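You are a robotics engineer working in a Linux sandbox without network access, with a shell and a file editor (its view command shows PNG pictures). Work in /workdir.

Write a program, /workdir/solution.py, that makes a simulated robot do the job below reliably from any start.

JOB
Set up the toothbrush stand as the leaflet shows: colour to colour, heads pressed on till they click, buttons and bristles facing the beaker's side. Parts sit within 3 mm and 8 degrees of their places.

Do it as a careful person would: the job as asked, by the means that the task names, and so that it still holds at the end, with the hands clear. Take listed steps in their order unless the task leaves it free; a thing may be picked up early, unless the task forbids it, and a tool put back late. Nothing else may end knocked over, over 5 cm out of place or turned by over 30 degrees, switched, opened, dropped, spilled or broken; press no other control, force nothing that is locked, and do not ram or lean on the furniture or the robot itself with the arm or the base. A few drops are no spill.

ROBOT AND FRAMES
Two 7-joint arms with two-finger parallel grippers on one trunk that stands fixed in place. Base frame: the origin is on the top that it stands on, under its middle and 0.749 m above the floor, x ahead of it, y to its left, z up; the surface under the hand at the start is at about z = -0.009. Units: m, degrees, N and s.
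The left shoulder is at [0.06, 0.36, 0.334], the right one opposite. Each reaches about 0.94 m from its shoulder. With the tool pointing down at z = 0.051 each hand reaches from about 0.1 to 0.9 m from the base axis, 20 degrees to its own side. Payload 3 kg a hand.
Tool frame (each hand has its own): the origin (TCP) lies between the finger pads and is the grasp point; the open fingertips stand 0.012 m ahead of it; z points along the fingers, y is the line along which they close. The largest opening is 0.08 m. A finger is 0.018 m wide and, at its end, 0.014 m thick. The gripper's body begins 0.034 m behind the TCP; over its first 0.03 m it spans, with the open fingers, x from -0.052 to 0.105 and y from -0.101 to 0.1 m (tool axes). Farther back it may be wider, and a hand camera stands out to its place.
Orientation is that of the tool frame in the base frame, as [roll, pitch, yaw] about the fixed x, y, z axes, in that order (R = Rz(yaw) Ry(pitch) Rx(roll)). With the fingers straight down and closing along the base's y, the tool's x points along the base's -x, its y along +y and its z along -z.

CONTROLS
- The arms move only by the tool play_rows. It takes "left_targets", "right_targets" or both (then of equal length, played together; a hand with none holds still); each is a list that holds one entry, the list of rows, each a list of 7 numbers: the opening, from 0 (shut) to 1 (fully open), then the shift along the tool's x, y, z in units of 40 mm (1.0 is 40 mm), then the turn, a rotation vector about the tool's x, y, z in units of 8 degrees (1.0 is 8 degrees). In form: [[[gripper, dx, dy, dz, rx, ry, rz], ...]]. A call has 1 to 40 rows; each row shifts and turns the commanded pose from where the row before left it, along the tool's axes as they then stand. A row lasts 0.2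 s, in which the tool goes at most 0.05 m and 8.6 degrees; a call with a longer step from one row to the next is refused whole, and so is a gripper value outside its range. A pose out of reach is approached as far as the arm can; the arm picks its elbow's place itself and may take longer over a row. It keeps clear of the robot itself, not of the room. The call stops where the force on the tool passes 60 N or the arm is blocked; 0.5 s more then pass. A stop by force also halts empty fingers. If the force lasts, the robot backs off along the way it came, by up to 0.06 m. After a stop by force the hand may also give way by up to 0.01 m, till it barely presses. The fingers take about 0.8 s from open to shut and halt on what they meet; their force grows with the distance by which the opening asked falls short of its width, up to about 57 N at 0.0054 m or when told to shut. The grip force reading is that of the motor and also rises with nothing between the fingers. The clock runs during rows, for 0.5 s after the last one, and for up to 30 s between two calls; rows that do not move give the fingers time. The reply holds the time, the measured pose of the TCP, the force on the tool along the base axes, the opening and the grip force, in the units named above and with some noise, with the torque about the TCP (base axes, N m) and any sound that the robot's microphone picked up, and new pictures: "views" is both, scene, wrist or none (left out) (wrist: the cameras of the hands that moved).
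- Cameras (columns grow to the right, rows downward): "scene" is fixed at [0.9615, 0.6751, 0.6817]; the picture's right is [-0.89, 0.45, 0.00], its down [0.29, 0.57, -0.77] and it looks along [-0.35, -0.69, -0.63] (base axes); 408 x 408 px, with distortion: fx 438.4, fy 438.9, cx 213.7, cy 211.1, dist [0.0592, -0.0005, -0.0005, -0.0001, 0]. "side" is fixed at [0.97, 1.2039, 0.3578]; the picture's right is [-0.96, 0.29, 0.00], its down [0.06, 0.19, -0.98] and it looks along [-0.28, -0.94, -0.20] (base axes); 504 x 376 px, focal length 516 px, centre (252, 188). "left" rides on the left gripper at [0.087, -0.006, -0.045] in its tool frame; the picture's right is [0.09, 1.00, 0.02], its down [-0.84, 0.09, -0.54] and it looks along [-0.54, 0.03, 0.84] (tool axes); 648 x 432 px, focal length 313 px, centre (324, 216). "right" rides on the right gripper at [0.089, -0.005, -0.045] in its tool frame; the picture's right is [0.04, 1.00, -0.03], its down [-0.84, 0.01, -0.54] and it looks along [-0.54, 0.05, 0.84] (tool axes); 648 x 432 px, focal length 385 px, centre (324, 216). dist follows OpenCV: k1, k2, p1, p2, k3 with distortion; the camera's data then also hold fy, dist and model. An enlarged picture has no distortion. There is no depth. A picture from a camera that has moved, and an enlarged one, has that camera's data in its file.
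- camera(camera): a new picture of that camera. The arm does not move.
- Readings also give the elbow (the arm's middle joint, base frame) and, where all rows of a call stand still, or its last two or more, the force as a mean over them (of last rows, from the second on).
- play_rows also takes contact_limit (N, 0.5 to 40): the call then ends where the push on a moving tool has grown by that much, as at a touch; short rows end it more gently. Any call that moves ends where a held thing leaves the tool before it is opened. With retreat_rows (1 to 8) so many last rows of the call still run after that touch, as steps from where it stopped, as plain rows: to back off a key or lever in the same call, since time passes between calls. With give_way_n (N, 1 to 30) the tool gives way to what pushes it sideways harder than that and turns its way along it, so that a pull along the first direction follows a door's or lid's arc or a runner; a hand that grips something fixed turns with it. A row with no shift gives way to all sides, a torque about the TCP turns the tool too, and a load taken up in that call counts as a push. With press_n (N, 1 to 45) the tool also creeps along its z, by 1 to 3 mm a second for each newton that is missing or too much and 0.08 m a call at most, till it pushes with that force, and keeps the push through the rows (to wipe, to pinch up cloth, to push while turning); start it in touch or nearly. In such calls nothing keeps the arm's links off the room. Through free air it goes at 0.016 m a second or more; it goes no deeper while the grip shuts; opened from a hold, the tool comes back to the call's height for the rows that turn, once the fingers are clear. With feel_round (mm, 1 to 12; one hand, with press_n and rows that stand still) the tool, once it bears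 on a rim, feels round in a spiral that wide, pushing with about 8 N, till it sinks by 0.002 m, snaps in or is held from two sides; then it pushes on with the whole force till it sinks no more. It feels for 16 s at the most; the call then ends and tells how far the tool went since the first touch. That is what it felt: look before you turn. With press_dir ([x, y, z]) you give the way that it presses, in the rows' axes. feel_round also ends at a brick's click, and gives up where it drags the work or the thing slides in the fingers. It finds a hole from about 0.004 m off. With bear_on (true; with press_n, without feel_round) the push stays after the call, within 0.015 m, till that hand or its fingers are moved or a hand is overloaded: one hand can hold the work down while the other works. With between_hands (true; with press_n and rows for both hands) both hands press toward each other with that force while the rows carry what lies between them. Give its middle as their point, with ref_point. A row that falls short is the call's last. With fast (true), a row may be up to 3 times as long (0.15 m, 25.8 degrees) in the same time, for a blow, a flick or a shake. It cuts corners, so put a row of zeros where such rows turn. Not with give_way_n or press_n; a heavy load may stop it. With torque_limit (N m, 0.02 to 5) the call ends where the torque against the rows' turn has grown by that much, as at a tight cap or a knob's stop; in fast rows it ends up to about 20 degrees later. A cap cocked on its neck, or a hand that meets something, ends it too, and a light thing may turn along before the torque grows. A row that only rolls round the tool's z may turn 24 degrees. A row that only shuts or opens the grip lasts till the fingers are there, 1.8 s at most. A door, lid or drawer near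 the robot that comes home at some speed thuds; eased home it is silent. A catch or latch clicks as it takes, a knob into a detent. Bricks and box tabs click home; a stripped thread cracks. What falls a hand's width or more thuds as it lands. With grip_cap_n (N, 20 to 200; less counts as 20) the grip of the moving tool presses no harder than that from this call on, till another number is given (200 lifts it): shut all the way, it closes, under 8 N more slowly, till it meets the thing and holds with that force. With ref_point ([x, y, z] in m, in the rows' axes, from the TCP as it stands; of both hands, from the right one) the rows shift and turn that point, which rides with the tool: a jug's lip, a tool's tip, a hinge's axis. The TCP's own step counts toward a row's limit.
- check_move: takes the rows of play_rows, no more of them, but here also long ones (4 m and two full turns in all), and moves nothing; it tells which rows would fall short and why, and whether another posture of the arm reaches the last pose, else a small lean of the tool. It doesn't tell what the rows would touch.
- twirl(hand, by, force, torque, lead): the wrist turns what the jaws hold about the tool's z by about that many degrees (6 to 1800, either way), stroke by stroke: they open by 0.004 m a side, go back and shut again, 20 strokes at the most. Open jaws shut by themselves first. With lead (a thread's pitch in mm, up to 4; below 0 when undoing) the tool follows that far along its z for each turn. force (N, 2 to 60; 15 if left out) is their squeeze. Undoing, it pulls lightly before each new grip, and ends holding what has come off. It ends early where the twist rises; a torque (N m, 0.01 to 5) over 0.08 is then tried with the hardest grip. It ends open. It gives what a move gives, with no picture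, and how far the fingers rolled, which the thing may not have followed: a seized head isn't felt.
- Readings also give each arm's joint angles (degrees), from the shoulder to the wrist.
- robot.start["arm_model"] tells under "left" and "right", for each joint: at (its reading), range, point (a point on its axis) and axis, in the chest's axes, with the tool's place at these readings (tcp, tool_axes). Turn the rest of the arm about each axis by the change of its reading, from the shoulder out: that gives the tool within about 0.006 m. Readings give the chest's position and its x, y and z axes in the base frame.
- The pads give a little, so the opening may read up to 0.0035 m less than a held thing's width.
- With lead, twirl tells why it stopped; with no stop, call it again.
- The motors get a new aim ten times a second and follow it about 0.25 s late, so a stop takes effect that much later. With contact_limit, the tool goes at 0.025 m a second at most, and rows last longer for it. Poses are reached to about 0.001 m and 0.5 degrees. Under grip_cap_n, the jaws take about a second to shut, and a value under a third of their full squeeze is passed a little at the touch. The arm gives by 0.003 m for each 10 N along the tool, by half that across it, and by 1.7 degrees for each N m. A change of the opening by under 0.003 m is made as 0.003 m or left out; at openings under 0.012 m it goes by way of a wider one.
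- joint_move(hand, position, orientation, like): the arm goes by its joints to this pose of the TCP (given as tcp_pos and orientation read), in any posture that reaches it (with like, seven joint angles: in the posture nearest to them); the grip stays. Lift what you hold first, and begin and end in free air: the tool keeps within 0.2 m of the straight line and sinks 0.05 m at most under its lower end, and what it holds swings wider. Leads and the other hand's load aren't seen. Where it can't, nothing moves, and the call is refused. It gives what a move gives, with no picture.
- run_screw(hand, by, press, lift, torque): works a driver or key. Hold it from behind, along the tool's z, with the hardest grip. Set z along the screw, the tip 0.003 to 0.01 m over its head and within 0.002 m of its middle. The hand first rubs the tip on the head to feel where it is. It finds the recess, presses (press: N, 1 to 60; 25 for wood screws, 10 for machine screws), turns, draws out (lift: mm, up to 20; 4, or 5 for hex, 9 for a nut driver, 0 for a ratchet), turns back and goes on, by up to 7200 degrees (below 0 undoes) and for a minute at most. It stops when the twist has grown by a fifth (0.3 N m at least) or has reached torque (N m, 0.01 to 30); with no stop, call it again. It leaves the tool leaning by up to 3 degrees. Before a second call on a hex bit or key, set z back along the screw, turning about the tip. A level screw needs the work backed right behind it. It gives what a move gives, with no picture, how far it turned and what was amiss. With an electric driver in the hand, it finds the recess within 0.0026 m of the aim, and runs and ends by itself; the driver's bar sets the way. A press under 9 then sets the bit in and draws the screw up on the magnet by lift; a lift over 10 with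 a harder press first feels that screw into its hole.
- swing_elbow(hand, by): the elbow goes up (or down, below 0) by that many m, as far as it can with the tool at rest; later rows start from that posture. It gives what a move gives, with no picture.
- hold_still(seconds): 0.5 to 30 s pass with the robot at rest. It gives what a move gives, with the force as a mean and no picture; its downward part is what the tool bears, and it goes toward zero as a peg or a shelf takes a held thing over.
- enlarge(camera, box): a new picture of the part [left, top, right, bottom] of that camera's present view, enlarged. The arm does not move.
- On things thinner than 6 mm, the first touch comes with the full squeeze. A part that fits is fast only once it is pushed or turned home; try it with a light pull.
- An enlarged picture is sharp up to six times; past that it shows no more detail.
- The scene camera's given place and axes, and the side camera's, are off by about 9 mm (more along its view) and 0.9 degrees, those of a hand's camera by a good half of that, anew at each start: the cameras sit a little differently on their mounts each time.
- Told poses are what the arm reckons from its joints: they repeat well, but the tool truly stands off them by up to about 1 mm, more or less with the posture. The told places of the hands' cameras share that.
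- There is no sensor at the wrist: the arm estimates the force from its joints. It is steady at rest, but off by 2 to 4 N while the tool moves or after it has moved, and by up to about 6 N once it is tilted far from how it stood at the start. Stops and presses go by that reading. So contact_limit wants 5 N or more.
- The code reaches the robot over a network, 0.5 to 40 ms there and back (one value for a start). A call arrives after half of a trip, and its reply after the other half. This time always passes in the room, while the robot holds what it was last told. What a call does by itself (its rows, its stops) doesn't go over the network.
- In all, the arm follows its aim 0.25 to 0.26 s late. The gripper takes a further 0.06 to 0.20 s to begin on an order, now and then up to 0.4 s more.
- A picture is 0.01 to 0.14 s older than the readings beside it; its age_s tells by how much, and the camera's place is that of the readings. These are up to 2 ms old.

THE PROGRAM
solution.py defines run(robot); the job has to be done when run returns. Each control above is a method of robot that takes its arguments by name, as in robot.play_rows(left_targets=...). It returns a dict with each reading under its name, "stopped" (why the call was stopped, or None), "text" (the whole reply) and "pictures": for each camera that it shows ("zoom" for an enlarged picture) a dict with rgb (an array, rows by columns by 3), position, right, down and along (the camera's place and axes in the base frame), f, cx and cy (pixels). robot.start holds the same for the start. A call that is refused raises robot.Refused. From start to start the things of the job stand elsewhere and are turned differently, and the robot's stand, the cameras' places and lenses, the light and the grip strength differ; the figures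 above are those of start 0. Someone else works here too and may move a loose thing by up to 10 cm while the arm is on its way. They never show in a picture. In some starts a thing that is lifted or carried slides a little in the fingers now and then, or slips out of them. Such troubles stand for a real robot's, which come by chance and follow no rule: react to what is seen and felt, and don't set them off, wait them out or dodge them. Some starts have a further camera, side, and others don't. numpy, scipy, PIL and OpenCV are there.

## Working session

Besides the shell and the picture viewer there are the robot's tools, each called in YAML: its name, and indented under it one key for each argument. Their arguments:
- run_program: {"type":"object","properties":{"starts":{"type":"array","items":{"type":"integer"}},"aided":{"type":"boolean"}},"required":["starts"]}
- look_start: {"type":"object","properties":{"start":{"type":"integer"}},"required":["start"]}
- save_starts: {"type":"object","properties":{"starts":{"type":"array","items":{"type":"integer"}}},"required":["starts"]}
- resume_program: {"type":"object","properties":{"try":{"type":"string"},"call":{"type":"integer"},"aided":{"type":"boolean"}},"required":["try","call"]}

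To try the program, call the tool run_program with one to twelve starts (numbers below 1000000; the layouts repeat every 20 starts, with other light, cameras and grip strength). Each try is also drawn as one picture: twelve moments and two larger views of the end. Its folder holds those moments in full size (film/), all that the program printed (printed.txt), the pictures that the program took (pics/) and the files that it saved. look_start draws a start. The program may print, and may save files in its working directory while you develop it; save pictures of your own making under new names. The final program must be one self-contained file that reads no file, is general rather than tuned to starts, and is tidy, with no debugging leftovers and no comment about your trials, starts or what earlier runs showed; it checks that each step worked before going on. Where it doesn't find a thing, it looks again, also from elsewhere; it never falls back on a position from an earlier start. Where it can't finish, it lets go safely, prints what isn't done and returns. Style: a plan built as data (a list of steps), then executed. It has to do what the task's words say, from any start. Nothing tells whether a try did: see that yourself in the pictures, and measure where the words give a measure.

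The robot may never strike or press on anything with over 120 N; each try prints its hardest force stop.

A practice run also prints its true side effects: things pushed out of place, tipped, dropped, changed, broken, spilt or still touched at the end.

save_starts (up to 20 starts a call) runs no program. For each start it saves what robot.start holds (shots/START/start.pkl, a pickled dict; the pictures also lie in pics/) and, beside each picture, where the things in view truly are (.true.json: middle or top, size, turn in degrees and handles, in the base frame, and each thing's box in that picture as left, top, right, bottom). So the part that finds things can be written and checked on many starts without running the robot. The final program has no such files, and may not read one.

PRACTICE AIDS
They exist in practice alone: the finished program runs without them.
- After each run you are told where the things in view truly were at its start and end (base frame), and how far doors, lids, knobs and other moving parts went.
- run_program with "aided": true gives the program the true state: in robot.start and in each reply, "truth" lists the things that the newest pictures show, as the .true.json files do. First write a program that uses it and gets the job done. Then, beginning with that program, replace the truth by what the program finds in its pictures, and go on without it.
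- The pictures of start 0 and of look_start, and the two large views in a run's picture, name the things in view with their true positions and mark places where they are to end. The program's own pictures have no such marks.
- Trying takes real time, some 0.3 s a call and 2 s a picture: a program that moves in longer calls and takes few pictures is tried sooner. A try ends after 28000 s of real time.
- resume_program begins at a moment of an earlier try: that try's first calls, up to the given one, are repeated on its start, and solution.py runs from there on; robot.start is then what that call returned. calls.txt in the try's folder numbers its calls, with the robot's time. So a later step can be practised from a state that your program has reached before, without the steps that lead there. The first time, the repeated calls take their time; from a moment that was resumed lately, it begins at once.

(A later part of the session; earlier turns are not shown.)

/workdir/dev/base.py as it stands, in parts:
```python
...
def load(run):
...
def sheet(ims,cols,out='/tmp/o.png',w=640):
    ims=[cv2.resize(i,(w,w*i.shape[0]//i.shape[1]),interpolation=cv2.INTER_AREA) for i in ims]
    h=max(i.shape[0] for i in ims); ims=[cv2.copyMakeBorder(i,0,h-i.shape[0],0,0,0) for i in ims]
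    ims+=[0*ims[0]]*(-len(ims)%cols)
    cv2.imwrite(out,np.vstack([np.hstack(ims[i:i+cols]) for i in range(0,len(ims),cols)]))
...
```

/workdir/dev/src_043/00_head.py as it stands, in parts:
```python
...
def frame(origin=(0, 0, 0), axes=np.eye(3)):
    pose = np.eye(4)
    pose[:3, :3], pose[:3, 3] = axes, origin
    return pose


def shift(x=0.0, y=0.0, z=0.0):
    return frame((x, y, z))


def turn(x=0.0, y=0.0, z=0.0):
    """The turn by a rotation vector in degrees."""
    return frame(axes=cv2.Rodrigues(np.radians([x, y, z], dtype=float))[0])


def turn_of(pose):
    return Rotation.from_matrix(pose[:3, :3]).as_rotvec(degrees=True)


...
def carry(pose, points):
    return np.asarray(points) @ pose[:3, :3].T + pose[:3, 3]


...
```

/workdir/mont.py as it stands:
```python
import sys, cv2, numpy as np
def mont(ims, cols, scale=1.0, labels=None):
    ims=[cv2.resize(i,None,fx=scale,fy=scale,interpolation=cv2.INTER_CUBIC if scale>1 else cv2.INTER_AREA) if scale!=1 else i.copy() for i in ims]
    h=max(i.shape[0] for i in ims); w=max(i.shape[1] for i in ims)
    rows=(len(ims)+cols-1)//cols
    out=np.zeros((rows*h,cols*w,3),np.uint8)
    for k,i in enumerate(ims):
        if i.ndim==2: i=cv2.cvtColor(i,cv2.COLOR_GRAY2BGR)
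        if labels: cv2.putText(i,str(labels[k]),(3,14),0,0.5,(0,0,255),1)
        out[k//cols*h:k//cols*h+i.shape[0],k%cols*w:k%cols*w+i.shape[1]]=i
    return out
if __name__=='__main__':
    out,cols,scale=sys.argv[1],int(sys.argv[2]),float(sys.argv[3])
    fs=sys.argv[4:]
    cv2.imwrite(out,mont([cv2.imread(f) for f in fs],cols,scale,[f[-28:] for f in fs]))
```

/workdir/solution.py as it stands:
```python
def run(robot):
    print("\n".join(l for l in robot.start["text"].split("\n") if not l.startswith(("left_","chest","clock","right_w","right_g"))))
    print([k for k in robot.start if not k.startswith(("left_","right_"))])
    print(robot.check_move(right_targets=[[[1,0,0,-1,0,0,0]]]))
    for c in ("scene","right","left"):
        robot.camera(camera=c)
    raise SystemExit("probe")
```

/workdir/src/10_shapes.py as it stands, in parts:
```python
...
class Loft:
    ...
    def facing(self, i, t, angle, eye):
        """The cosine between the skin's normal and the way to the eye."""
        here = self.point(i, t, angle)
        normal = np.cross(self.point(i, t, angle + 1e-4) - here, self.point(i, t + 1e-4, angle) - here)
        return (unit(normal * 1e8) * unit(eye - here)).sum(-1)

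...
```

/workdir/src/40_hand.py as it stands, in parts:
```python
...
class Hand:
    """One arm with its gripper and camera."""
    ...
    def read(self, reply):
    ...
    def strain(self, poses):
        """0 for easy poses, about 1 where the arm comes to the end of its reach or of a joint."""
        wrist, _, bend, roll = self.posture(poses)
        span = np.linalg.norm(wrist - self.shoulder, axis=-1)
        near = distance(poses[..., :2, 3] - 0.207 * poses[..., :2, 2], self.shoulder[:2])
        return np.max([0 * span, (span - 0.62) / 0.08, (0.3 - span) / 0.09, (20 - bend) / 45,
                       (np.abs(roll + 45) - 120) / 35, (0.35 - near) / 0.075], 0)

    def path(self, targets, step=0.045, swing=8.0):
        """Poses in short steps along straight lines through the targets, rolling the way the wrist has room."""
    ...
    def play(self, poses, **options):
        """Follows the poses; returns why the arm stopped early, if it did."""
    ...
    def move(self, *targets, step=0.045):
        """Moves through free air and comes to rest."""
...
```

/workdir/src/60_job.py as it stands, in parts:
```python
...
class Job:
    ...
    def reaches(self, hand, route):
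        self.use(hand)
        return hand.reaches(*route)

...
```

resume_program:
  try: "044_start296"
  call: 154

```text
start 296: the program crashed; ended at 218 s after 4 calls; force stops 0; side effects: none; picture: runs/057_start296/film.png
truly, at the start (base frame, m): toothbrush stand middle [0.455, -0.001, 0.008], turned 88.0 degrees; toothbrush handle middle [0.518, -0.234, 0.074], turned 64.0 degrees; marker ring middle [0.627, 0.23, 0.002], turned 76.0 degrees; toothbrush handle middle [0.529, -0.363, 0.074], turned 67.0 degrees; marker ring middle [0.68, 0.244, 0.002], turned 67.0 degrees; toothbrush handle middle [0.489, -0.355, 0.074], turned -154.0 degrees; marker ring middle [0.594, 0.261, 0.002], turned 107.0 degrees; toothbrush handle middle [0.447, -0.244, 0.074], turned -81.0 degrees; marker ring middle [0.653, 0.352, 0.002], turned 141.0 degrees; rinsing beaker middle [0.572, -0.237, 0.037], turned -20.0 degrees; travel toothpaste middle [0.517, 0.387, 0.062], turned -153.0 degrees; brush head middle [0.567, 0.221, 0.034], turned 109.0 degrees; brush head middle [0.552, 0.262, 0.034], turned 113.0 degrees; brush head middle [0.588, 0.316, 0.034], turned 39.0 degrees; brush head middle [0.587, 0.37, 0.034], turned 96.0 degrees; handle tray middle [0.55, -0.303, -0.001], turned 106.0 degrees
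truly, at the end (base frame, m): toothbrush stand middle [0.53, -0.009, 0.008], turned 88.0 degrees; toothbrush handle middle [0.485, -0.098, 0.079], turned 90.0 degrees; marker ring middle [0.627, 0.23, 0.002], turned 76.0 degrees; toothbrush handle middle [0.529, -0.363, 0.074], turned 67.0 degrees; marker ring middle [0.68, 0.244, 0.002], turned 67.0 degrees; toothbrush handle middle [0.489, -0.355, 0.074], turned -154.0 degrees; marker ring middle [0.594, 0.261, 0.002], turned 107.0 degrees; toothbrush handle middle [0.447, -0.244, 0.074], turned -81.0 degrees; marker ring middle [0.653, 0.352, 0.002], turned 141.0 degrees; rinsing beaker middle [0.572, -0.237, 0.037], turned -20.0 degrees; travel toothpaste middle [0.517, 0.387, 0.062], turned -153.0 degrees; brush head middle [0.567, 0.221, 0.034], turned 109.0 degrees; brush head middle [0.552, 0.262, 0.034], turned 113.0 degrees; brush head middle [0.588, 0.316, 0.034], turned 39.0 degrees; brush head middle [0.587, 0.37, 0.034], turned 96.0 degrees; handle tray middle [0.55, -0.303, -0.001], turned 106.0 degrees
right_tcp_pos: [0.5309, -0.3615, 0.2015]
right_orientation: [-179.7, 0.2, -25.1]
right_force: [-0.3, -0.1, 0.4]
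right_joint angles: [-90.2, 51.8, 93.1, 136.9, -59.6, 64.9, -114.1]
right_elbow: [0.1422, -0.6061, 0.5329]
right joints allow a turn about the tool's z of: [270.0, -100.0]
the right forearm leant on something, up to 23 N
stops so far: 1
stopped in row 24 (right hand): the arm was blocked; the commanded pose is now the measured one
['stopped', 'text', 'clock', "right joints allow a turn about the tool's z of", 'the right forearm leant on something, up to 23 N', 'chest position', 'chest axes', 'stops so far', 'stopped in row 24 (right hand)', 'pictures', 'arm_model']
{'stopped': None, 'text': 'every row is in reach', 'every row is in reach': '', 'pictures': {}}
probe
```

resume_program:
  try: "042_start248"
  call: 205

```text
start 248: the program crashed; ended at 317 s after 4 calls; force stops 0; side effects: none; picture: runs/058_start248/film.png
truly, at the start (base frame, m): toothbrush stand middle [0.493, 0.091, 0.007], turned 65.0 degrees; toothbrush handle middle [0.495, -0.184, 0.067], turned 110.0 degrees; marker ring middle [0.497, 0.493, -0.002], turned -116.0 degrees; toothbrush handle middle [0.516, -0.249, 0.067], turned 99.0 degrees; marker ring middle [0.428, 0.358, 0.002], turned -159.0 degrees; toothbrush handle middle [0.423, -0.178, 0.067], turned -93.0 degrees; marker ring middle [0.397, 0.255, 0.002], turned -67.0 degrees; toothbrush handle middle [0.484, -0.309, 0.067], turned -104.0 degrees; marker ring middle [0.373, 0.482, -0.002], turned 176.0 degrees; rinsing beaker middle [0.597, -0.125, 0.033], turned 131.0 degrees; travel toothpaste middle [0.549, 0.51, 0.052], turned -31.0 degrees; brush head middle [0.465, 0.263, 0.031], turned 80.0 degrees; brush head middle [0.464, 0.303, 0.031], turned 133.0 degrees; brush head middle [0.472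, 0.358, 0.031], turned 83.0 degrees; brush head middle [0.448, 0.38, 0.031], turned 117.0 degrees; brush head tray middle [0.463, 0.338, 0.002], turned 95.0 degrees
truly, at the end (base frame, m): toothbrush stand middle [0.493, 0.091, 0.007], turned 65.0 degrees; toothbrush handle middle [0.425, 0.033, 0.07], turned 66.0 degrees; marker ring middle [0.425, 0.034, 0.116], turned -150.0 degrees; toothbrush handle middle [0.448, 0.083, 0.07], turned 67.0 degrees; marker ring middle [0.428, 0.358, 0.002], turned -159.0 degrees; toothbrush handle middle [0.471, 0.131, 0.07], turned 66.0 degrees; marker ring middle [0.397, 0.255, 0.002], turned -67.0 degrees; toothbrush handle middle [0.493, 0.181, 0.07], turned 65.0 degrees; marker ring middle [0.493, 0.181, 0.116], turned 135.0 degrees; rinsing beaker middle [0.597, -0.125, 0.033], turned 131.0 degrees; travel toothpaste middle [0.549, 0.51, 0.052], turned -31.0 degrees; brush head middle [0.465, 0.263, 0.031], turned 80.0 degrees; brush head middle [0.464, 0.303, 0.031], turned 133.0 degrees; brush head middle [0.472, 0.358, 0.031], turned 83.0 degrees; brush head middle [0.448, 0.38, 0.031], turned 117.0 degrees; brush head tray middle [0.463, 0.338, 0.002], turned 95.0 degrees
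right_tcp_pos: [0.3974, 0.3329, 0.0687]
right_orientation: [-178.4, -34.1, 15.9]
right_force: [-3.4, -1.4, -0.9]
right_joint angles: [37.4, 62.4, 41.3, 81.0, -89.3, 51.4, -78.7]
right_elbow: [0.272, -0.129, 0.426]
right joints allow a turn about the tool's z of: [190.0, -130.0]
the right forearm leant on something, up to 16 N
stops so far: 1
stopped in row 29 (right hand): the arm was blocked (forearm on something outside); the commanded pose is now the measured one
['stopped', 'text', 'clock', "right joints allow a turn about the tool's z of", 'the right forearm leant on something, up to 16 N', 'chest position', 'chest axes', 'stops so far', 'stopped in row 29 (right hand)', 'pictures', 'arm_model']
{'stopped': None, 'text': 'every row is in reach', 'every row is in reach': '', 'pictures': {}}
probe
```

```bash
cd /workdir
python3 - <<'E'
import pickle
st=pickle.load(open('shots/0/start.pkl','rb'))
for k,v in st['arm_model'].items():
    print(k)
    if isinstance(v,dict):
        for a,b in v.items(): print('  ',a,b)
    else: print(v)
E
cat > dev/x_ik.py <<'E'


def run(robot):
    import pickle
    out=[]
    L,R=Hand(robot,'left'),Hand(robot,'right')
    def rec(h,tag,poses): out.append(dict(hand=h.name,tag=tag,poses=np.array(poses),joints=h.joints,pose=h.pose,elbow=h.reply[h.name+'_elbow'],clock=h.reply['clock'],stopped=h.reply['stopped'],text=h.reply['text']))
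    def go(h,tag,targets,each=40,**k):
        poses=h.path(targets,**k)
        for i in range(0,len(poses)-1,each):
            h.play(poses[i:i+each+1]); rec(h,tag,poses[i:i+each+1])
    def roll(h,tag,total,each,step=8):
        poses=[h.aim@turn(z=a) for a in np.linspace(0,total,int(abs(total)/step)+1)]
        for i in range(0,len(poses)-1,each):
            h.play(poses[i:i+each+1]); rec(h,tag,poses[i:i+each+1])
    def still(h,n): p=[h.aim]*(n+1); h.play(p); rec(h,'still',p)
    rec(L,'start',[L.aim]); rec(R,'start',[R.aim])
    go(R,'park',[shift(.45,-.4,.43)@TOOL_DOWN])
    h=L
    go(h,'go',[shift(.52,.27,.36)@TOOL_DOWN]); still(h,10); still(h,40)
    roll(h,'roll1',192,1); still(h,1); still(h,5); still(h,20); still(h,40)
    roll(h,'roll3',-384,3); still(h,5); still(h,40)
    roll(h,'roll24',192,40); still(h,20)
    roll(h,'roll24',192,40); still(h,20)
    roll(h,'fast',-192,40,24); still(h,20)
    roll(h,'fast',-192,40,24); still(h,20)
    for by in (.05,.1,-.05):
        h.read(robot.swing_elbow(hand=h.name,by=by)); rec(h,'swing',[h.aim]); still(h,1); still(h,10); still(h,40)
        go(h,'go',[shift(z=-.05)@h.aim]); go(h,'go',[shift(z=.05)@h.aim])
    roll(h,'roll24',192,40)
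    rng=np.random.default_rng(0)
    for k in range(70):
        t=shift(rng.uniform(.45,.65),rng.uniform(0,.55),rng.uniform(.3,.45))@turn(*rng.normal(size=2)*14)@turn(z=rng.uniform(-180,180))@TOOL_DOWN
        if h.strain(t)<.8 and h.reaches(t): go(h,'go',[t],each=int(rng.choice([4,40])))
    pickle.dump(dict(out=out,model=robot.start['arm_model'],chest=robot.start['chest position']),open('ik.pkl','wb'))
    raise SystemExit('probe')
E
cat src/*.py dev/x_ik.py > solution.py; echo 'def note(*a): pass' >> solution.py
```

```text
left
   at [5.05, -5.8, 6.36, 139.36, 0.89, 46.39, 10.78]
   range [[-164.0, 164.0], [-99.0, 99.0], [-164.0, 164.0], [6.0, 174.0], [-164.0, 164.0], [-33.0, 179.0], [-209.0, 119.0]]
   point [[0.06, 0.36, 0.0], [0.06, 0.36, 0.0], [0.0282, 0.3628, 0.3144], [0.1086, 0.3465, 0.3227], [0.4375, 0.2827, 0.1177], [0.4375, 0.2827, 0.1177], [0.524, 0.2662, 0.0107]]
   axis [[0.0, 0.0, -1.0], [0.088, 0.9961, 0.0], [0.1007, -0.0089, -0.9949], [0.1973, 0.9803, 0.0112], [-0.7116, 0.1353, 0.6895], [0.1868, 0.9824, 0.0], [-0.0003, 0.0001, 1.0]]
   slides [False, False, False, False, False, False, False]
   tcp [0.524, 0.2662, -0.0893]
   tool_axes [[-1.0, -0.0003, -0.0003], [-0.0003, 1.0, -0.0001], [0.0003, -0.0001, -1.0]]
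right
   at [6.8, -9.85, 6.47, 129.14, 1.26, 60.69, 12.56]
   range [[-164.0, 164.0], [-99.0, 99.0], [-164.0, 164.0], [6.0, 174.0], [-164.0, 164.0], [-33.0, 179.0], [-209.0, 119.0]]
   point [[0.06, -0.36, 0.0], [0.06, -0.36, 0.0], [0.0063, -0.3664, 0.3114], [0.0854, -0.3476, 0.3254], [0.4512, -0.2643, 0.2091], [0.4512, -0.2643, 0.2091], [0.537, -0.2452, 0.102]]
   axis [[0.0, 0.0, 1.0], [-0.1183, 0.993, 0.0], [-0.1699, -0.0202, 0.9853], [-0.2278, 0.9735, -0.0193], [0.8508, 0.1894, -0.4901], [-0.2173, 0.9761, -0.0002], [-0.0006, -0.0003, -1.0]]
   slides [False, False, False, False, False, False, False]
   tcp [0.537, -0.2453, 0.002]
   tool_axes [[-1.0, 0.0002, 0.0006], [0.0002, 1.0, -0.0003], [-0.0006, -0.0003, -1.0]]
```

run_program:
  starts: [0]
  aided: true

```text
start 0: the program crashed; ended at 381 s after 254 calls; force stops 0; side effects: none; picture: runs/059_start0/film.png
truly, at the start (base frame, m): toothbrush stand middle [0.537, -0.004, 0.006], turned 92.0 degrees; toothbrush handle middle [0.537, -0.341, 0.074], turned -21.0 degrees; marker ring middle [0.622, 0.266, 0.0], turned 173.0 degrees; toothbrush handle middle [0.545, -0.243, 0.074], turned -22.0 degrees; marker ring middle [0.701, 0.29, -0.004], turned -178.0 degrees; toothbrush handle middle [0.48, -0.233, 0.074], turned 146.0 degrees; marker ring middle [0.661, 0.319, 0.0], turned -179.0 degrees; toothbrush handle middle [0.482, -0.283, 0.074], turned -124.0 degrees; marker ring middle [0.594, 0.403, -0.004], turned -95.0 degrees; rinsing beaker middle [0.635, -0.293, 0.035], turned 137.0 degrees; travel toothpaste middle [0.477, 0.279, 0.062], turned 25.0 degrees; brush head middle [0.533, 0.21, 0.033], turned 98.0 degrees; brush head middle [0.565, 0.231, 0.033], turned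 114.0 degrees; brush head middle [0.567, 0.283, 0.033], turned 62.0 degrees; brush head middle [0.557, 0.321, 0.033], turned 101.0 degrees; brush head tray middle [0.555, 0.262, -0.001], turned 87.0 degrees
truly, at the end (base frame, m): toothbrush stand middle [0.537, -0.004, 0.006], turned 92.0 degrees; toothbrush handle middle [0.537, -0.341, 0.074], turned -21.0 degrees; marker ring middle [0.622, 0.266, 0.0], turned 173.0 degrees; toothbrush handle middle [0.545, -0.243, 0.074], turned -22.0 degrees; marker ring middle [0.701, 0.29, -0.004], turned -178.0 degrees; toothbrush handle middle [0.48, -0.233, 0.074], turned 146.0 degrees; marker ring middle [0.661, 0.319, 0.0], turned -179.0 degrees; toothbrush handle middle [0.482, -0.283, 0.074], turned -124.0 degrees; marker ring middle [0.594, 0.403, -0.004], turned -95.0 degrees; rinsing beaker middle [0.635, -0.293, 0.035], turned 137.0 degrees; travel toothpaste middle [0.477, 0.279, 0.062], turned 25.0 degrees; brush head middle [0.533, 0.21, 0.033], turned 98.0 degrees; brush head middle [0.565, 0.231, 0.033], turned 114.0 degrees; brush head middle [0.567, 0.283, 0.033], turned 62.0 degrees; brush head middle [0.557, 0.321, 0.033], turned 101.0 degrees; brush head tray middle [0.555, 0.262, -0.001], turned 87.0 degrees
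probe
```

```bash
cd /workdir && cat > /tmp/a.py <<'E'
exec(open('dev/base.py').read())
np.set_printoptions(precision=1)
K=pickle.load(open('runs/059_start0/ik.pkl','rb'))
for i,o in enumerate(K['out'][:82]): print(i,o['hand'][0],o['tag'],len(o['poses'])-1,o['joints'],np.array(o['elbow'])*100,o['clock'],o['stopped'] or '')
E
python3 /tmp/a.py
```

```text
0 l start 0 [  5.   -5.8   6.4 139.4   0.9  46.4  10.8] [10.9 34.7 65.7] 0.0 
1 r start 0 [  6.8  -9.8   6.5 129.1   1.3  60.7  12.6] [  8.5 -34.8  65.9] 0.0 
2 r park 5 [ -0.1 -30.5  -4.7 134.1  -2.4  76.3  -3.5] [ -3.  -36.7  64.8] 1.7 
3 l go 3 [  5.  -15.    5.7 130.8   1.6  64.1   9.8] [ 5.7 35.2 66.1] 2.8 
4 l still 10 [  5.  -14.9   5.7 130.8   1.6  64.1   9.8] [ 5.7 35.2 66.1] 5.3 
5 l still 40 [  5.  -14.9   5.7 130.8   1.6  64.1   9.8] [ 5.7 35.2 66.1] 13.9 
6 l roll1 1 [  5.9 -14.9   4.9 130.8   1.4  64.1   1.6] [ 5.7 35.3 66.1] 14.6 
7 l roll1 1 [  6.7 -14.9   4.1 130.8   1.2  64.1  -5.9] [ 5.8 35.4 66.1] 15.3 
8 l roll1 1 [  7.6 -14.9   3.3 130.8   1.   64.1 -13.9] [ 5.8 35.6 66.1] 16.0 
9 l roll1 1 [  8.4 -14.9   2.5 130.8   0.8  64.1 -21.5] [ 5.8 35.7 66.1] 16.8 
10 l roll1 1 [  9.3 -14.8   1.7 130.8   0.5  64.1 -29.3] [ 5.8 35.8 66.1] 17.6 
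11 l roll1 1 [ 10.1 -14.8   0.9 130.8   0.2  64.1 -37.2] [ 5.9 35.9 66.1] 18.3 
12 l roll1 1 [ 11.  -14.8   0.1 130.8   0.   64.1 -45.2] [ 5.9 36.  66.1] 19.0 
13 l roll1 1 [ 11.8 -14.8  -0.7 130.8  -0.2  64.1 -52.8] [ 5.9 36.1 66.1] 19.8 
14 l roll1 1 [ 12.7 -14.8  -1.5 130.8  -0.5  64.1 -60.7] [ 5.9 36.2 66.1] 20.5 
15 l roll1 1 [ 13.5 -14.8  -2.3 130.8  -0.7  64.1 -68.4] [ 6.  36.3 66.1] 21.2 
16 l roll1 1 [ 14.4 -14.8  -3.1 130.7  -0.9  64.2 -76.2] [ 6.  36.5 66.1] 21.9 
17 l roll1 1 [ 15.2 -14.8  -3.9 130.8  -1.2  64.1 -84.1] [ 6.  36.6 66.1] 22.6 
18 l roll1 1 [ 16.1 -14.9  -4.7 130.8  -1.4  64.1 -91.7] [ 6.  36.7 66.1] 23.4 
19 l roll1 1 [ 16.9 -14.7  -5.4 130.6  -1.7  64.1 -99.6] [ 6.1 36.8 66.1] 24.1 
20 l roll1 1 [  17.8  -14.8   -6.2  130.7   -1.9   64.1 -107.3] [ 6.2 36.9 66.1] 24.8 
21 l roll1 1 [  18.6  -14.8   -7.   130.7   -2.1   64.1 -115.3] [ 6.2 37.  66. ] 25.5 
22 l roll1 1 [  19.5  -14.9   -7.8  130.6   -2.4   64.2 -122.9] [ 6.2 37.1 66. ] 26.3 
23 l roll1 1 [  20.4  -14.9   -8.6  130.7   -2.6   64.1 -131.1] [ 6.2 37.3 66. ] 27.0 
24 l roll1 1 [  21.2  -15.    -9.4  130.7   -2.8   64.1 -138.7] [ 6.2 37.4 66. ] 27.7 
25 l roll1 1 [  22.1  -15.   -10.3  130.7   -3.1   64.1 -146.6] [ 6.2 37.5 66. ] 28.4 
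26 l roll1 1 [  23.   -15.1  -11.1  130.7   -3.3   64.1 -154.5] [ 6.2 37.6 66. ] 29.2 
27 l roll1 1 [  23.9  -15.1  -11.9  130.7   -3.6   64.  -162.2] [ 6.3 37.7 66. ] 29.9 
28 l roll1 1 [  24.7  -15.2  -12.7  130.8   -3.8   64.  -170. ] [ 6.3 37.9 66. ] 30.6 
29 l roll1 1 [  25.7  -15.3  -13.6  130.8   -4.    64.  -178. ] [ 6.3 38.  66. ] 31.3 
30 l still 1 [  25.6  -15.3  -13.5  130.8   -4.    64.  -177.8] [ 6.3 38.  66. ] 32.1 
31 l still 5 [  25.6  -15.3  -13.5  130.8   -4.    64.  -177.8] [ 6.3 38.  66. ] 33.6 
32 l still 20 [  25.6  -15.3  -13.5  130.8   -4.    64.  -177.8] [ 6.3 38.  66. ] 38.1 
33 l still 40 [  25.6  -15.3  -13.5  130.8   -4.    64.  -177.8] [ 6.3 38.  66. ] 46.6 
34 l roll3 3 [  22.9  -15.   -11.   130.7   -3.4   64.1 -154.2] [ 6.3 37.6 66. ] 47.8 
35 l roll3 3 [  20.2  -14.9   -8.5  130.7   -2.5   64.1 -130.6] [ 6.2 37.2 66. ] 48.9 
36 l roll3 3 [  17.6  -14.7   -6.1  130.6   -1.8   64.2 -107.4] [ 6.2 36.9 66.1] 50.0 
37 l roll3 3 [ 15.1 -14.7  -3.7 130.6  -1.1  64.2 -83.9] [ 6.1 36.5 66.1] 51.1 
38 l roll3 3 [ 12.5 -14.7  -1.4 130.6  -0.3  64.2 -60.7] [ 6.  36.2 66.1] 52.2 
39 l roll3 3 [  9.9 -14.7   1.  130.6   0.4  64.1 -37.2] [ 5.9 35.9 66.1] 53.4 
40 l roll3 3 [  7.4 -14.8   3.4 130.7   1.1  64.1 -13.7] [ 5.8 35.5 66.1] 54.5 
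41 l roll3 3 [  4.8 -14.9   5.8 130.8   1.8  64.    9.8] [ 5.8 35.2 66.1] 55.6 
42 l roll3 3 [  2.2 -15.    8.3 130.8   2.4  64.   33.4] [ 5.6 34.8 66. ] 56.8 
43 l roll3 3 [ -0.4 -15.1  10.8 130.8   3.1  64.   56.8] [ 5.6 34.5 66. ] 57.9 
44 l roll3 3 [ -3.1 -15.3  13.2 130.8   3.7  64.1  80.1] [ 5.5 34.1 66. ] 59.0 
45 l roll3 3 [ -5.9 -15.5  15.8 130.7   4.5  64.3 103.7] [ 5.5 33.7 66. ] 60.1 
46 l roll3 3 [-37.2 -21.1  44.1 130.3  16.   66.1 118.3] [ 4.8 27.9 65. ] 61.4 
47 l roll3 3 [-72.8 -51.8  66.2 127.   46.4  83.4 118.7] [ 6.5 12.  55.6] 62.5 
48 l roll3 3 [-95.5 -90.6  56.6 121.8  71.2 117.6 118.6] [15.9  5.2 37.6] 64.6 stopped in row 3 (left hand): the arm was blocked (upper arm on something outside); the commanded pose is now the measured one
49 l roll3 3 [-97.8 -91.2  54.1 120.3  71.7 120.4 118.7] [16.9  5.5 37.6] 66.2 stopped in row 2 (left hand): the arm was blocked (upper arm on something outside); the commanded pose is now the measured one
50 l still 5 [-97.8 -91.2  54.1 120.3  71.7 120.5 118.7] [16.9  5.5 37.6] 67.7 
51 l still 40 [-97.8 -91.2  54.1 120.3  71.7 120.5 118.7] [16.9  5.5 37.6] 76.2 
52 l roll24 24 [-78.6 -60.8  63.  123.3  51.8  92.9 -61. ] [ 8.1  9.3 52.1] 81.6 
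53 l still 20 [-78.6 -60.9  63.  123.3  51.8  92.9 -60.8] [ 8.1  9.3 52. ] 86.1 
54 l roll24 24 [  23.3  -16.7  -11.5  127.8   -3.7   67.8 -208.7] [ 5.4 38.  66. ] 91.7 
55 l still 20 [  23.1  -16.7  -11.3  127.9   -3.8   67.7 -208.6] [ 5.4 38.  66. ] 96.2 
56 l fast 8 [  1.6 -16.4   8.3 127.7   2.4  68.  -21.5] [ 4.9 34.8 66. ] 98.3 
57 l still 20 [  1.7 -16.5   8.3 127.7   2.3  67.9 -21.9] [ 4.8 34.8 66. ] 102.8 
58 l fast 8 [-97.9 -91.6  54.2 120.5  72.  120.5 118.7] [17.   5.5 37.4] 105.9 
59 l still 20 [-97.8 -91.2  54.1 120.3  71.7 120.5 118.9] [16.9  5.5 37.6] 110.4 
60 l swing 0 [-97.8 -91.2  54.1 120.3  71.7 120.5 118.9] [16.9  5.5 37.6] 111.2 
61 l still 1 [-97.8 -91.2  54.1 120.3  71.7 120.5 118.9] [16.9  5.5 37.6] 112.0 
62 l still 10 [-97.8 -91.2  54.1 120.3  71.7 120.5 118.9] [16.9  5.5 37.6] 114.5 
63 l still 40 [-97.8 -91.2  54.1 120.3  71.7 120.5 118.9] [16.9  5.5 37.6] 123.0 
64 l go 2 [-96.1 -92.9  56.7 123.7  74.1 118.9 119. ] [16.2  5.1 36.3] 124.1 stopped in row 2 (left hand): the arm was blocked (upper arm on something outside); the commanded pose is now the measured one
65 l go 2 [-99.7 -89.5  51.8 117.8  70.9 122.8 118.8] [17.7  6.  38.8] 125.0 
66 l swing 0 [-99.7 -89.4  51.8 117.8  70.9 122.8 118.7] [17.7  6.  38.8] 125.8 
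67 l still 1 [-99.7 -89.4  51.8 117.8  70.9 122.8 118.7] [17.7  6.  38.8] 126.5 
68 l still 10 [-99.7 -89.4  51.8 117.8  70.9 122.8 118.7] [17.7  6.  38.8] 129.1 
69 l still 40 [-99.7 -89.4  51.8 117.8  70.9 122.8 118.7] [17.7  6.  38.8] 137.6 
70 l go 2 [-97.1 -93.7  56.  123.6  75.  120.2 118.7] [16.7  5.3 36. ] 138.5 
71 l go 2 [-99.7 -89.5  51.8 117.8  70.9 122.8 118.7] [17.7  6.  38.8] 139.4 
72 l swing 0 [-106.3  -97.    47.   117.2   76.3  131.1  116.3] [20.8  6.9 35.1] 140.4 
73 l still 1 [-106.3  -97.    47.   117.2   76.3  131.2  116.3] [20.8  6.9 35.1] 141.1 
74 l still 10 [-106.3  -97.    47.   117.2   76.3  131.2  116.3] [20.8  6.9 35.1] 143.7 
75 l still 40 [-106.3  -97.    47.   117.2   76.3  131.2  116.3] [20.8  6.9 35.1] 152.2 
76 l go 2 [-96.8 -93.7  56.2 123.6  74.6 119.9 118.6] [16.6  5.2 35.9] 153.1 
77 l go 2 [-99.7 -89.6  51.8 117.8  70.9 122.8 118.7] [17.7  6.  38.7] 154.0 
78 l roll24 24 [-78.6 -58.8  61.1 120.8  50.1  95.  -60. ] [ 8.1 10.1 53.2] 159.3 
79 l go 23 [ -69.6  -16.2   89.8  123.4   15.4   50.9 -199.7] [10.7 24.9 63.8] 164.5 
80 l go 18 [ -67.2  -44.8   50.6  144.9   44.4   72.9 -114.1] [ 4.7 16.4 59.5] 168.7 
81 l go 15 [-76.6 -63.4  80.5 106.9  70.3  96.5  36.4] [ 7.5  7.2 48.8] 172.2 
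```

```bash
cd /workdir && cat > dev/iksim.py <<'E'
exec(open('/workdir/dev/base.py').read())
np.set_printoptions(precision=1)
K=pickle.load(open('runs/059_start0/ik.pkl','rb'))
def chain(m,q):
    T=shift(*K['chest']); P=[];A=[]
    for at,p,ax,a in zip(m['at'],m['point'],m['axis'],q):
        P.append(carry(T,p)); A.append(T[:3,:3]@ax); T=T@shift(*p)@turn(*np.array(ax)*(a-at))@shift(*-np.array(p))
    return np.array(P),np.array(A),T@frame(m['tcp'],np.transpose(m['tool_axes']))
def follow(m,q,poses,n=3):
    lo,hi=np.transpose(m['range'])
    for pose in poses:
        for _ in range(n):
            P,A,T=chain(m,q); J=np.c_[np.cross(A,T[:3,3]-P),A].T
            e=np.r_[pose[:3,3]-T[:3,3],np.radians(turn_of(pose@inverse(T)))]
            q=np.clip(q+np.degrees(J.T@np.linalg.solve(J@J.T+1e-5*np.eye(6),e)),lo,hi)
    return q
prev={}
for i,o in enumerate(K['out']):
    if o['hand'] in prev and o['tag'] not in('still','roll1','swing'):
        q=follow(K['model'][o['hand']],prev[o['hand']],o['poses'])
        if i<60 or i%3==0 or np.abs(q-o['joints']).max()>3: print(i,o['tag'],len(o['poses'])-1,o['joints'],q-o['joints'],(o['stopped'] or '')[30:80])
    prev[o['hand']]=o['joints']
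E
python3 dev/iksim.py | cut -c1-150 | head -120
```

```text
2 park 5 [ -0.1 -30.5  -4.7 134.1  -2.4  76.3  -3.5] [-0.1  0.   0.1  0.  -0.  -0.  -0.1] 
3 go 3 [  5.  -15.    5.7 130.8   1.6  64.1   9.8] [-0.1  0.2  0.1 -0.1  0.   0.  -0. ] 
34 roll3 3 [  22.9  -15.   -11.   130.7   -3.4   64.1 -154.2] [ 0.  -0.1 -0.  -0.   0.2  0.1 -0.2] 
35 roll3 3 [  20.2  -14.9   -8.5  130.7   -2.5   64.1 -130.6] [ 0.1 -0.1 -0.1 -0.   0.   0.  -0.3] 
36 roll3 3 [  17.6  -14.7   -6.1  130.6   -1.8   64.2 -107.4] [ 0.  -0.2 -0.   0.1  0.1 -0.1 -0.1] 
37 roll3 3 [ 15.1 -14.7  -3.7 130.6  -1.1  64.2 -83.9] [-0.1 -0.1  0.   0.1  0.1 -0.1 -0.2] 
38 roll3 3 [ 12.5 -14.7  -1.4 130.6  -0.3  64.2 -60.7] [ 0.  -0.1  0.1  0.1 -0.1 -0.1  0.1] 
39 roll3 3 [  9.9 -14.7   1.  130.6   0.4  64.1 -37.2] [ 0.1 -0.1  0.1  0.1 -0.1 -0.   0. ] 
40 roll3 3 [  7.4 -14.8   3.4 130.7   1.1  64.1 -13.7] [-0.   0.   0.1 -0.  -0.1 -0.  -0. ] 
41 roll3 3 [  4.8 -14.9   5.8 130.8   1.8  64.    9.8] [ 0.   0.1  0.  -0.1 -0.1  0.1 -0.1] 
42 roll3 3 [  2.2 -15.    8.3 130.8   2.4  64.   33.4] [ 0.   0.1 -0.  -0.1 -0.   0.1 -0.2] 
43 roll3 3 [ -0.4 -15.1  10.8 130.8   3.1  64.   56.8] [-0.   0.1 -0.1 -0.1 -0.   0.2 -0.2] 
44 roll3 3 [ -3.1 -15.3  13.2 130.8   3.7  64.1  80.1] [ 0.   0.1  0.  -0.1  0.1  0.1 -0.1] 
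45 roll3 3 [ -5.9 -15.5  15.8 130.7   4.5  64.3 103.7] [ 0.1  0.1 -0.1 -0.   0.1 -0.1 -0.3] 
46 roll3 3 [-37.2 -21.1  44.1 130.3  16.   66.1 118.3] [ 26.8   5.3 -24.1   0.3 -10.1  -1.7   0.7] 
47 roll3 3 [-72.8 -51.8  66.2 127.   46.4  83.4 118.7] [ 15.3  19.4  -6.3   2.2 -17.1 -12.3   0.3] 
48 roll3 3 [-95.5 -90.6  56.6 121.8  71.2 117.6 118.6] [ 12.2  19.2   8.    3.2 -11.2 -18.9   0.4] the arm was blocked (upper arm on something outsid
49 roll3 3 [-97.8 -91.2  54.1 120.3  71.7 120.4 118.7] [-4.9 -7.8 -2.8  3.   8.7  8.3  0.3] the arm was blocked (upper arm on something outsid
52 roll24 24 [-78.6 -60.8  63.  123.3  51.8  92.9 -61. ] [-3.5 -5.9 -0.7 -0.7  3.8  4.8 -2.7] 
54 roll24 24 [  23.3  -16.7  -11.5  127.8   -3.7   67.8 -208.7] [-55.2  -4.5  49.6  -0.4  17.3   1.5  -0.3] 
56 fast 8 [  1.6 -16.4   8.3 127.7   2.4  68.  -21.5] [-0.9 -0.2  0.9  0.1  0.1 -0.1 -0.5] 
58 fast 8 [-97.9 -91.6  54.2 120.5  72.  120.5 118.7] [ 51.6  65.3  -4.3   6.5 -51.3 -49.2   0.3] 
76 go 2 [-96.8 -93.7  56.2 123.6  74.6 119.9 118.6] [-5.  -5.3 -3.8 -0.4  4.5  7.2 -1.5] 
78 roll24 24 [-78.6 -58.8  61.1 120.8  50.1  95.  -60. ] [-3.7 -5.8 -0.7 -0.5  4.   4.4 -2.8] 
79 go 23 [ -69.6  -16.2   89.8  123.4   15.4   50.9 -199.7] [-1.1 -8.5 -1.2 -0.7 10.8  2.9 -7.3] 
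81 go 15 [-76.6 -63.4  80.5 106.9  70.3  96.5  36.4] [-0.1  0.2  0.   0.1  0.2 -0.2 -0.4] 
84 go 4 [-112.6  -41.5   80.6  109.6   48.8   71.   -78.4] [ 0.2 -0.2 -0.2  0.4  0.2 -0.4  0.1] 
87 go 4 [-98.2 -47.8  80.2 110.7  39.6  93.5 -68. ] [ 0.5  1.1  0.3  0.4 -0.6 -1.   0.8] 
90 go 6 [ -77.9  -46.5   71.5  129.6   24.7   74.6 -165.2] [ 0.1  0.6  0.2 -0.1 -0.9 -0.1  0.7] 
93 go 4 [ -89.4  -59.3   77.3   93.6   67.6   88.8 -103.2] [-0.1 -0.   0.  -0.1 -0.  -0.  -0.3] 
96 go 4 [-97.1 -60.8  69.1 108.9  74.5  92.  -33.3] [ 0.4  0.5  0.2  0.2 -0.3 -0.6  0.1] 
99 go 4 [-119.2  -56.3   71.2  108.    78.5   97.6   41.5] [ 0.1  0.2  0.3 -0.1 -0.3 -0.2 -0. ] 
102 go 11 [-86.3 -68.5  72.4  89.   66.2 105.7   2.1] [ 0.  -0.1 -0.1  0.   0.2 -0.   0.1] 
105 go 4 [ -73.3  -57.    55.   137.6   64.1   83.8 -117.8] [ 0.2  0.1  0.   0.1 -0.  -0.1  0.1] 
108 go 4 [-107.4  -68.    68.1   96.4   47.1  108.1  -25.7] [0.  0.1 0.1 0.  0.2 0.2 0.1] 
111 go 4 [-122.7  -62.    79.1  111.1   58.1  107.4  -32.3] [-0.1 -0.4 -0.1  0.1  0.3  0.4  0.2] 
114 go 1 [-133.4  -46.2   90.2  104.2   56.    99.3  -96.9] [ 0.3 -0.3 -0.4  0.4  0.2  0.2  0.1] 
117 go 26 [-121.1  -80.5   63.7  103.    69.4  104.8   38.3] [ 0.1 -0.3 -0.2  0.4  0.3  0.3 -0.2] 
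120 go 4 [-108.3  -80.2   67.9   96.    56.9  104.2  -26.3] [ 0.2  0.2  0.1  0.2 -0.   0.1  0.1] 
123 go 6 [-77.  -84.   58.  119.9  80.  109.1  17.6] [ 0.5  1.2  0.6 -0.2 -0.8 -1.1  0.6] 
126 go 4 [ -76.8  -56.2   87.7   99.3   27.1   80.  -198.1] [-0.5 -4.4 -2.4 -0.5  4.5  2.  -2.5] 
129 go 17 [-104.5  -79.7   67.4  136.7   89.3   97.2   49.1] [ 0.3 -0.3  0.   0.3  0.2 -0.2 -0.1] 
132 go 4 [-110.8  -65.1   67.9  108.9   59.5  111.5  -28.9] [ 0.3 -0.2 -0.1  0.5  0.2 -0.1  0.2] 
135 go 4 [-81.  -65.8  61.9 123.8  60.8  99.3 -69.2] [ 1.1  2.   0.3  0.2 -1.2 -1.4  1.1] 
138 go 4 [-85.6 -71.1  61.8 118.8  71.9 102.3  -1.2] [-0.  -0.1 -0.   0.2  0.1  0.1 -0.1] 
141 go 15 [-74.5 -76.6  69.7 117.4  86.4  91.7 -40.6] [ 0.2  0.1  0.1  0.2  0.2 -0.4  0.5] 
144 go 4 [ -75.7  -74.1   67.7  109.5   72.2   91.6 -128.5] [ 0.1 -0.3 -0.1  0.2  0.2 -0.   0.2] 
147 go 4 [ -70.7  -53.7   75.5  102.5   41.5   80.6 -208.6] [-3.4 -9.6 -4.2 -0.8  9.3  6.3 -0.4] 
148 go 1 [ -67.1  -42.    79.9  103.1   28.8   74.9 -208.7] [-2.5 -8.2 -3.  -0.8  8.4  4.2 -0.3] 
149 go 4 [ -71.9  -44.8   81.6   98.7   32.2   81.6 -178.5] [-0.8 -2.9 -1.4 -0.3  3.   1.5 -2. ] 
150 go 4 [ -77.2  -50.    81.4   93.8   38.    89.7 -150.1] [-0.1 -0.1  0.1  0.   0.1  0.1  0. ] 
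153 go 4 [-91.9 -61.8  79.4  78.1  51.7 112.8 -59.5] [ 0.1 -0.1 -0.   0.2  0.1 -0.2  0. ] 
156 go 1 [-102.3  -66.2   79.    65.    59.9  126.9   12.8] [-0.2 -0.1 -0.2  0.2  0.4  0.1  0.1] 
159 go 4 [-92.6 -62.6  69.1 107.7  59.1 104.4 -60.1] [ 0.3  0.3  0.1  0.3 -0.  -0.1 -0.1] 
162 go 14 [ -61.9  -58.3   61.5  114.    52.3  103.6 -107.1] [ 0.5  0.4  0.1  0.4  0.2 -0.6  0.5] 
165 go 1 [ -72.4  -57.8   67.7  128.9   31.2   79.8 -148.8] [ 0.1 -0.4  0.   0.3  0.6  0.3 -0.1] 
168 go 4 [ -78.9  -57.6   65.2  124.1   28.7   80.9 -151.2] [ 0.2 -0.2 -0.1  0.3  0.1  0.  -0.2] 
171 go 3 [-100.3  -71.5   70.3   70.2   44.3  124.9  -51.3] [-0.1  0.2  0.2 -0.1  0.   0.3  0.1] 
174 go 4 [-105.7  -67.4   61.4  113.6   72.   107.6   12.2] [ 0.2 -0.1  0.   0.3  0.1 -0.1  0.5] 
177 go 4 [-85.5 -67.9  59.5 127.   65.3  97.1 -76.2] [ 0.1 -0.1  0.   0.1  0.2  0.2  0.3] 
180 go 4 [ -63.8  -65.8   58.6  137.7   58.    85.2 -159.6] [ 0.2  0.2 -0.   0.1  0.1  0.1  0.5] 
183 go 4 [ -77.9  -69.1   59.7  138.5   58.5   87.2 -127.5] [ 0.3 -0.1  0.1  0.3  0.1 -0.1  0.3] 
186 go 4 [-107.8  -74.    65.5  130.9   64.7   90.   -56.1] [ 0.4 -0.3  0.   0.6 -0.1 -0.1  0.3] 
189 go 4 [-111.5  -69.    69.   121.4   59.9   83.9  -88.8] [ 0.1 -0.3 -0.   0.4  0.   0.3  0.4] 
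192 go 1 [-109.   -58.7   73.6  112.6   47.8   77.  -144.9] [ 0.1 -0.9 -0.3  0.5  0.6  0.3  0.1] 
195 go 4 [ -79.   -79.2   62.8  130.6   54.9   89.8 -114.3] [ 0.3 -0.1  0.   0.2  0.   0.1  0.4] 
196 go 4 [-79.7 -81.8  63.7 130.   58.1  89.6 -82.6] [-1.7 -3.5 -0.9 -0.2  2.4  3.4 -1.2] 
197 go 4 [-80.2 -83.5  64.5 129.5  61.   89.3 -50.7] [-1.7 -3.7 -0.9 -0.3  2.3  3.3 -1. ] 
198 go 4 [-79.1 -82.2  66.4 129.   61.6  85.9 -17.3] [-3.  -6.5 -1.9 -0.5  4.3  6.  -2. ] 
199 go 4 [-79.5 -83.3  67.4 128.3  63.7  84.9  15.1] [-1.5 -3.9 -1.  -0.2  2.7  3.5 -1.1] 
200 go 3 [-78.7 -82.3  68.8 128.   64.2  82.2  40. ] [-1.9 -4.6 -1.3 -0.4  3.1  4.3 -1.4] 
201 go 4 [-84.4 -74.6  70.7 125.5  62.7  73.9   4.8] [ 0.  -0.7 -0.1  0.1  0.5  0.7  0.4] 
```

```bash
cd /workdir
cat > dev/x_ik.py <<'E'


def run(robot):
    import pickle
    np.set_printoptions(precision=1,suppress=True,linewidth=170)
    L,R=Hand(robot,'left'),Hand(robot,'right')
    def say(h,tag): print(tag,h.joints,np.array(h.reply[h.name+'_elbow'])*100,(h.pose-h.aim)[:3,3]*1e3,h.reply['clock'],h.reply['stopped'] or '',[l for l in h.reply['text'].split('\n') if not l.startswith(('left','right','chest','clock','stops'))])
    R.move(shift(.45,-.36,.43)@TOOL_DOWN)
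    views=[]
    for t,b,d,r in (((.3,-.7,.3),-100,20,.5),((.3,-.7,.3),-125,20,.55),((.3,-.7,.1),-110,40,.6),((.5,-.6,0),-90,60,.5)):
        p=R.facing(np.array(t),r,b,d)
        if R.reaches(p) and p[2,3]>.3:
            R.move(p); say(R,'face'); R.read(robot.swing_elbow(hand='right',by=.2)); say(R,' swing'); robot.camera(camera='right')
    R.move(shift(.45,-.36,.43)@TOOL_DOWN)
    h=L; rng=np.random.default_rng(0)
    for k in range(30):
        t=shift(rng.uniform(.45,.65),rng.uniform(0,.55),rng.uniform(.28,.4))@turn(*rng.normal(size=2)*14)@turn(z=rng.uniform(-180,180))@TOOL_DOWN
        if h.strain(t)<.8 and h.reaches(t):
            h.move(t)
            if k%3==0: say(h,'go'); h.read(robot.swing_elbow(hand=h.name,by=.2)); say(h,' swing')
    raise SystemExit('probe')
E
cat src/*.py dev/x_ik.py > solution.py; echo 'def note(*a): pass' >> solution.py
```

```text
(no output)
```

run_program:
  starts: [17]
  aided: true

```text
start 17: the program crashed; ended at 134 s after 74 calls; force stops 0; side effects: none; picture: runs/060_start17/film.png
truly, at the start (base frame, m): toothbrush stand middle [0.491, 0.053, 0.004], turned 78.0 degrees; toothbrush handle middle [0.522, -0.166, 0.064], turned -34.0 degrees; marker ring middle [0.421, 0.32, -0.002], turned 118.0 degrees; toothbrush handle middle [0.491, -0.31, 0.064], turned 98.0 degrees; marker ring middle [0.616, 0.427, -0.002], turned -57.0 degrees; toothbrush handle middle [0.443, -0.277, 0.064], turned -126.0 degrees; marker ring middle [0.429, 0.396, -0.002], turned 139.0 degrees; toothbrush handle middle [0.449, -0.192, 0.064], turned -119.0 degrees; marker ring middle [0.6, 0.496, -0.005], turned 65.0 degrees; rinsing beaker middle [0.587, -0.281, 0.03], turned -61.0 degrees; travel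 toothpaste middle [0.467, 0.316, 0.053], turned -52.0 degrees; brush head middle [0.514, 0.272, 0.027], turned 103.0 degrees; brush head middle [0.528, 0.34, 0.027], turned 114.0 degrees; brush head middle [0.53, 0.374, 0.027], turned 40.0 degrees; brush head middle [0.528, 0.45, 0.027], turned 98.0 degrees; brush head tray middle [0.533, 0.361, -0.002], turned 84.0 degrees
truly, at the end (base frame, m): toothbrush stand middle [0.491, 0.053, 0.004], turned 78.0 degrees; toothbrush handle middle [0.522, -0.166, 0.064], turned -34.0 degrees; marker ring middle [0.421, 0.32, -0.002], turned 118.0 degrees; toothbrush handle middle [0.491, -0.31, 0.064], turned 98.0 degrees; marker ring middle [0.616, 0.427, -0.002], turned -57.0 degrees; toothbrush handle middle [0.443, -0.277, 0.064], turned -126.0 degrees; marker ring middle [0.429, 0.396, -0.002], turned 139.0 degrees; toothbrush handle middle [0.449, -0.192, 0.064], turned -119.0 degrees; marker ring middle [0.6, 0.496, -0.005], turned 65.0 degrees; rinsing beaker middle [0.587, -0.281, 0.03], turned -61.0 degrees; travel toothpaste middle [0.467, 0.316, 0.053], turned -52.0 degrees; brush head middle [0.514, 0.272, 0.027], turned 103.0 degrees; brush head middle [0.528, 0.34, 0.027], turned 114.0 degrees; brush head middle [0.53, 0.374, 0.027], turned 40.0 degrees; brush head middle [0.528, 0.45, 0.027], turned 98.0 degrees; brush head tray middle [0.533, 0.361, -0.002], turned 84.0 degrees
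face [-20.2 -46.8  33.3 133.4 -16.3  97.4 101.1] [ -9.6 -25.4  60.1] [ 0.1 -0.1  0.2] 6.2  []
 swing [  2.1 -39.   19.1 132.3 -25.  102.9 113.2] [ -7.9 -33.8  62.9] [-0.  -0.1  0.2] 7.5  []
face [-86.7 -20.8  87.   92.7 -14.2 110.4 118.7] [ 13.6 -24.7  63.1] [ 0.   0.3 -0.4] 9.6  []
 swing [-86.7 -20.8  86.9  92.7 -14.3 110.4 118.7] [ 13.6 -24.7  63.1] [-0.1  0.2 -0.5] 10.4  []
face [-45.2 -46.   38.5 129.3   6.3  91.   93.4] [ -3.2 -19.4  60. ] [-0.1 -0.1 -0.2] 12.2  []
 swing [  4.8 -32.5   4.3 128.7 -15.6  93.6 118.5] [ -4.1 -36.2  64.5] [-0.1 -0.5 -0.1] 14.0  []
face [  6.  -22.9 -15.  133.3  -7.2  68.9  84.9] [  1.3 -38.7  65.6] [-0.7 -0.5  0. ] 15.7  []
 swing [  6.  -22.9 -15.  133.3  -7.2  68.9  84.9] [  1.3 -38.7  65.6] [-0.7 -0.5  0. ] 16.5  []
go [   8.6    1.9   14.7  125.3   -6.9   46.8 -183.7] [14.6 32.6 64.7] [-0.3  0.2  0.2] 26.2  []
 swing [   8.6    1.9   14.7  125.3   -6.9   46.8 -183.7] [14.6 32.6 64.7] [-0.2  0.3  0.2] 27.0  []
go [ 17.4 -10.4   4.5 139.2 -25.9  52.6  91. ] [ 8.1 34.7 66. ] [-0.1  0.1  0.1] 35.8  []
 swing [ 17.5 -10.4   4.5 139.2 -25.9  52.6  91. ] [ 8.1 34.7 66. ] [ 0.  -0.1  0.1] 36.6  []
go [  9.9 -21.  -19.3 136.8 -34.2  46.5 -53.3] [ 2.5 39.4 65.7] [-0.4 -0.1  0.4] 45.0  []
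 swing [  9.9 -20.9 -19.3 136.8 -34.2  46.5 -53.3] [ 2.5 39.4 65.7] [-0.4 -0.3  0.4] 45.8  []
go [  26.9   -5.7    8.6  127.6  -21.3   52.2 -113.5] [ 9.9 32.7 65.7] [ 0.2  0.2 -0.1] 58.5  []
 swing [  26.9   -5.7    8.6  127.6  -21.3   52.2 -113.5] [ 9.9 32.6 65.7] [ 0.2 -0.  -0.2] 59.3  []
go [  -3.     6.7  -11.2  107.2  -12.3   89.4 -193.5] [17.6 38.2 63.8] [ 0.1 -0.  -0.6] 73.2  []
 swing [  -2.9    6.7  -11.2  107.3  -12.3   89.4 -193.5] [17.6 38.2 63.8] [ 0.1 -0.1 -0.6] 74.0  []
go [  -5.1    7.8   -7.9  120.   -27.6   44.6 -189.5] [18.2 38.2 63.6] [-0.1  0.  -0.5] 89.6  []
 swing [  -5.1    7.8   -7.9  120.   -27.6   44.6 -189.4] [18.2 38.2 63.6] [-0.1 -0.1 -0.5] 90.4  []
go [   5.1  -32.3   -8.8  148.9  -11.8   55.  -170.8] [-3.9 38.2 64.5] [ 0.1  0.1 -0.2] 97.3  []
 swing [   5.1  -32.3   -8.8  148.9  -11.8   55.  -170.8] [-3.9 38.2 64.5] [ 0.1  0.2 -0.2] 98.1  []
go [ 19.3  15.6   3.6 102.6  -1.   65.8  42.6] [21.3 30.1 61.6] [ 0.1 -0.3 -0.2] 106.6  []
 swing [ 19.3  15.6   3.6 102.6  -1.   65.8  42.6] [21.3 30.1 61.6] [ 0.1 -0.2 -0. ] 107.4  []
probe
```

```bash
cd /workdir && python3 -c "
exec(open('dev/base.py').read())
fs=sorted(glob.glob('runs/060_start17/pics/*.png'))
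print(fs)
sheet([cv2.imread(f) for f in fs],2,w=972)
print(open(fs[0][:-3]+'json').read())"
```

```text
['runs/060_start17/pics/000_left.png', 'runs/060_start17/pics/000_right.png', 'runs/060_start17/pics/000_scene.png', 'runs/060_start17/pics/000_side.png', 'runs/060_start17/pics/006_right.png', 'runs/060_start17/pics/010_right.png', 'runs/060_start17/pics/015_right.png', 'runs/060_start17/pics/019_right.png']
{"position": [0.5073, 0.255, 0.3174], "right": [0.0478, 0.9935, 0.1029], "down": [0.7883, -0.1008, 0.607], "along": [0.6134, 0.0521, -0.7881], "f": 375.8, "cx": 324.0, "cy": 216.0, "age_s": 0.038}
```

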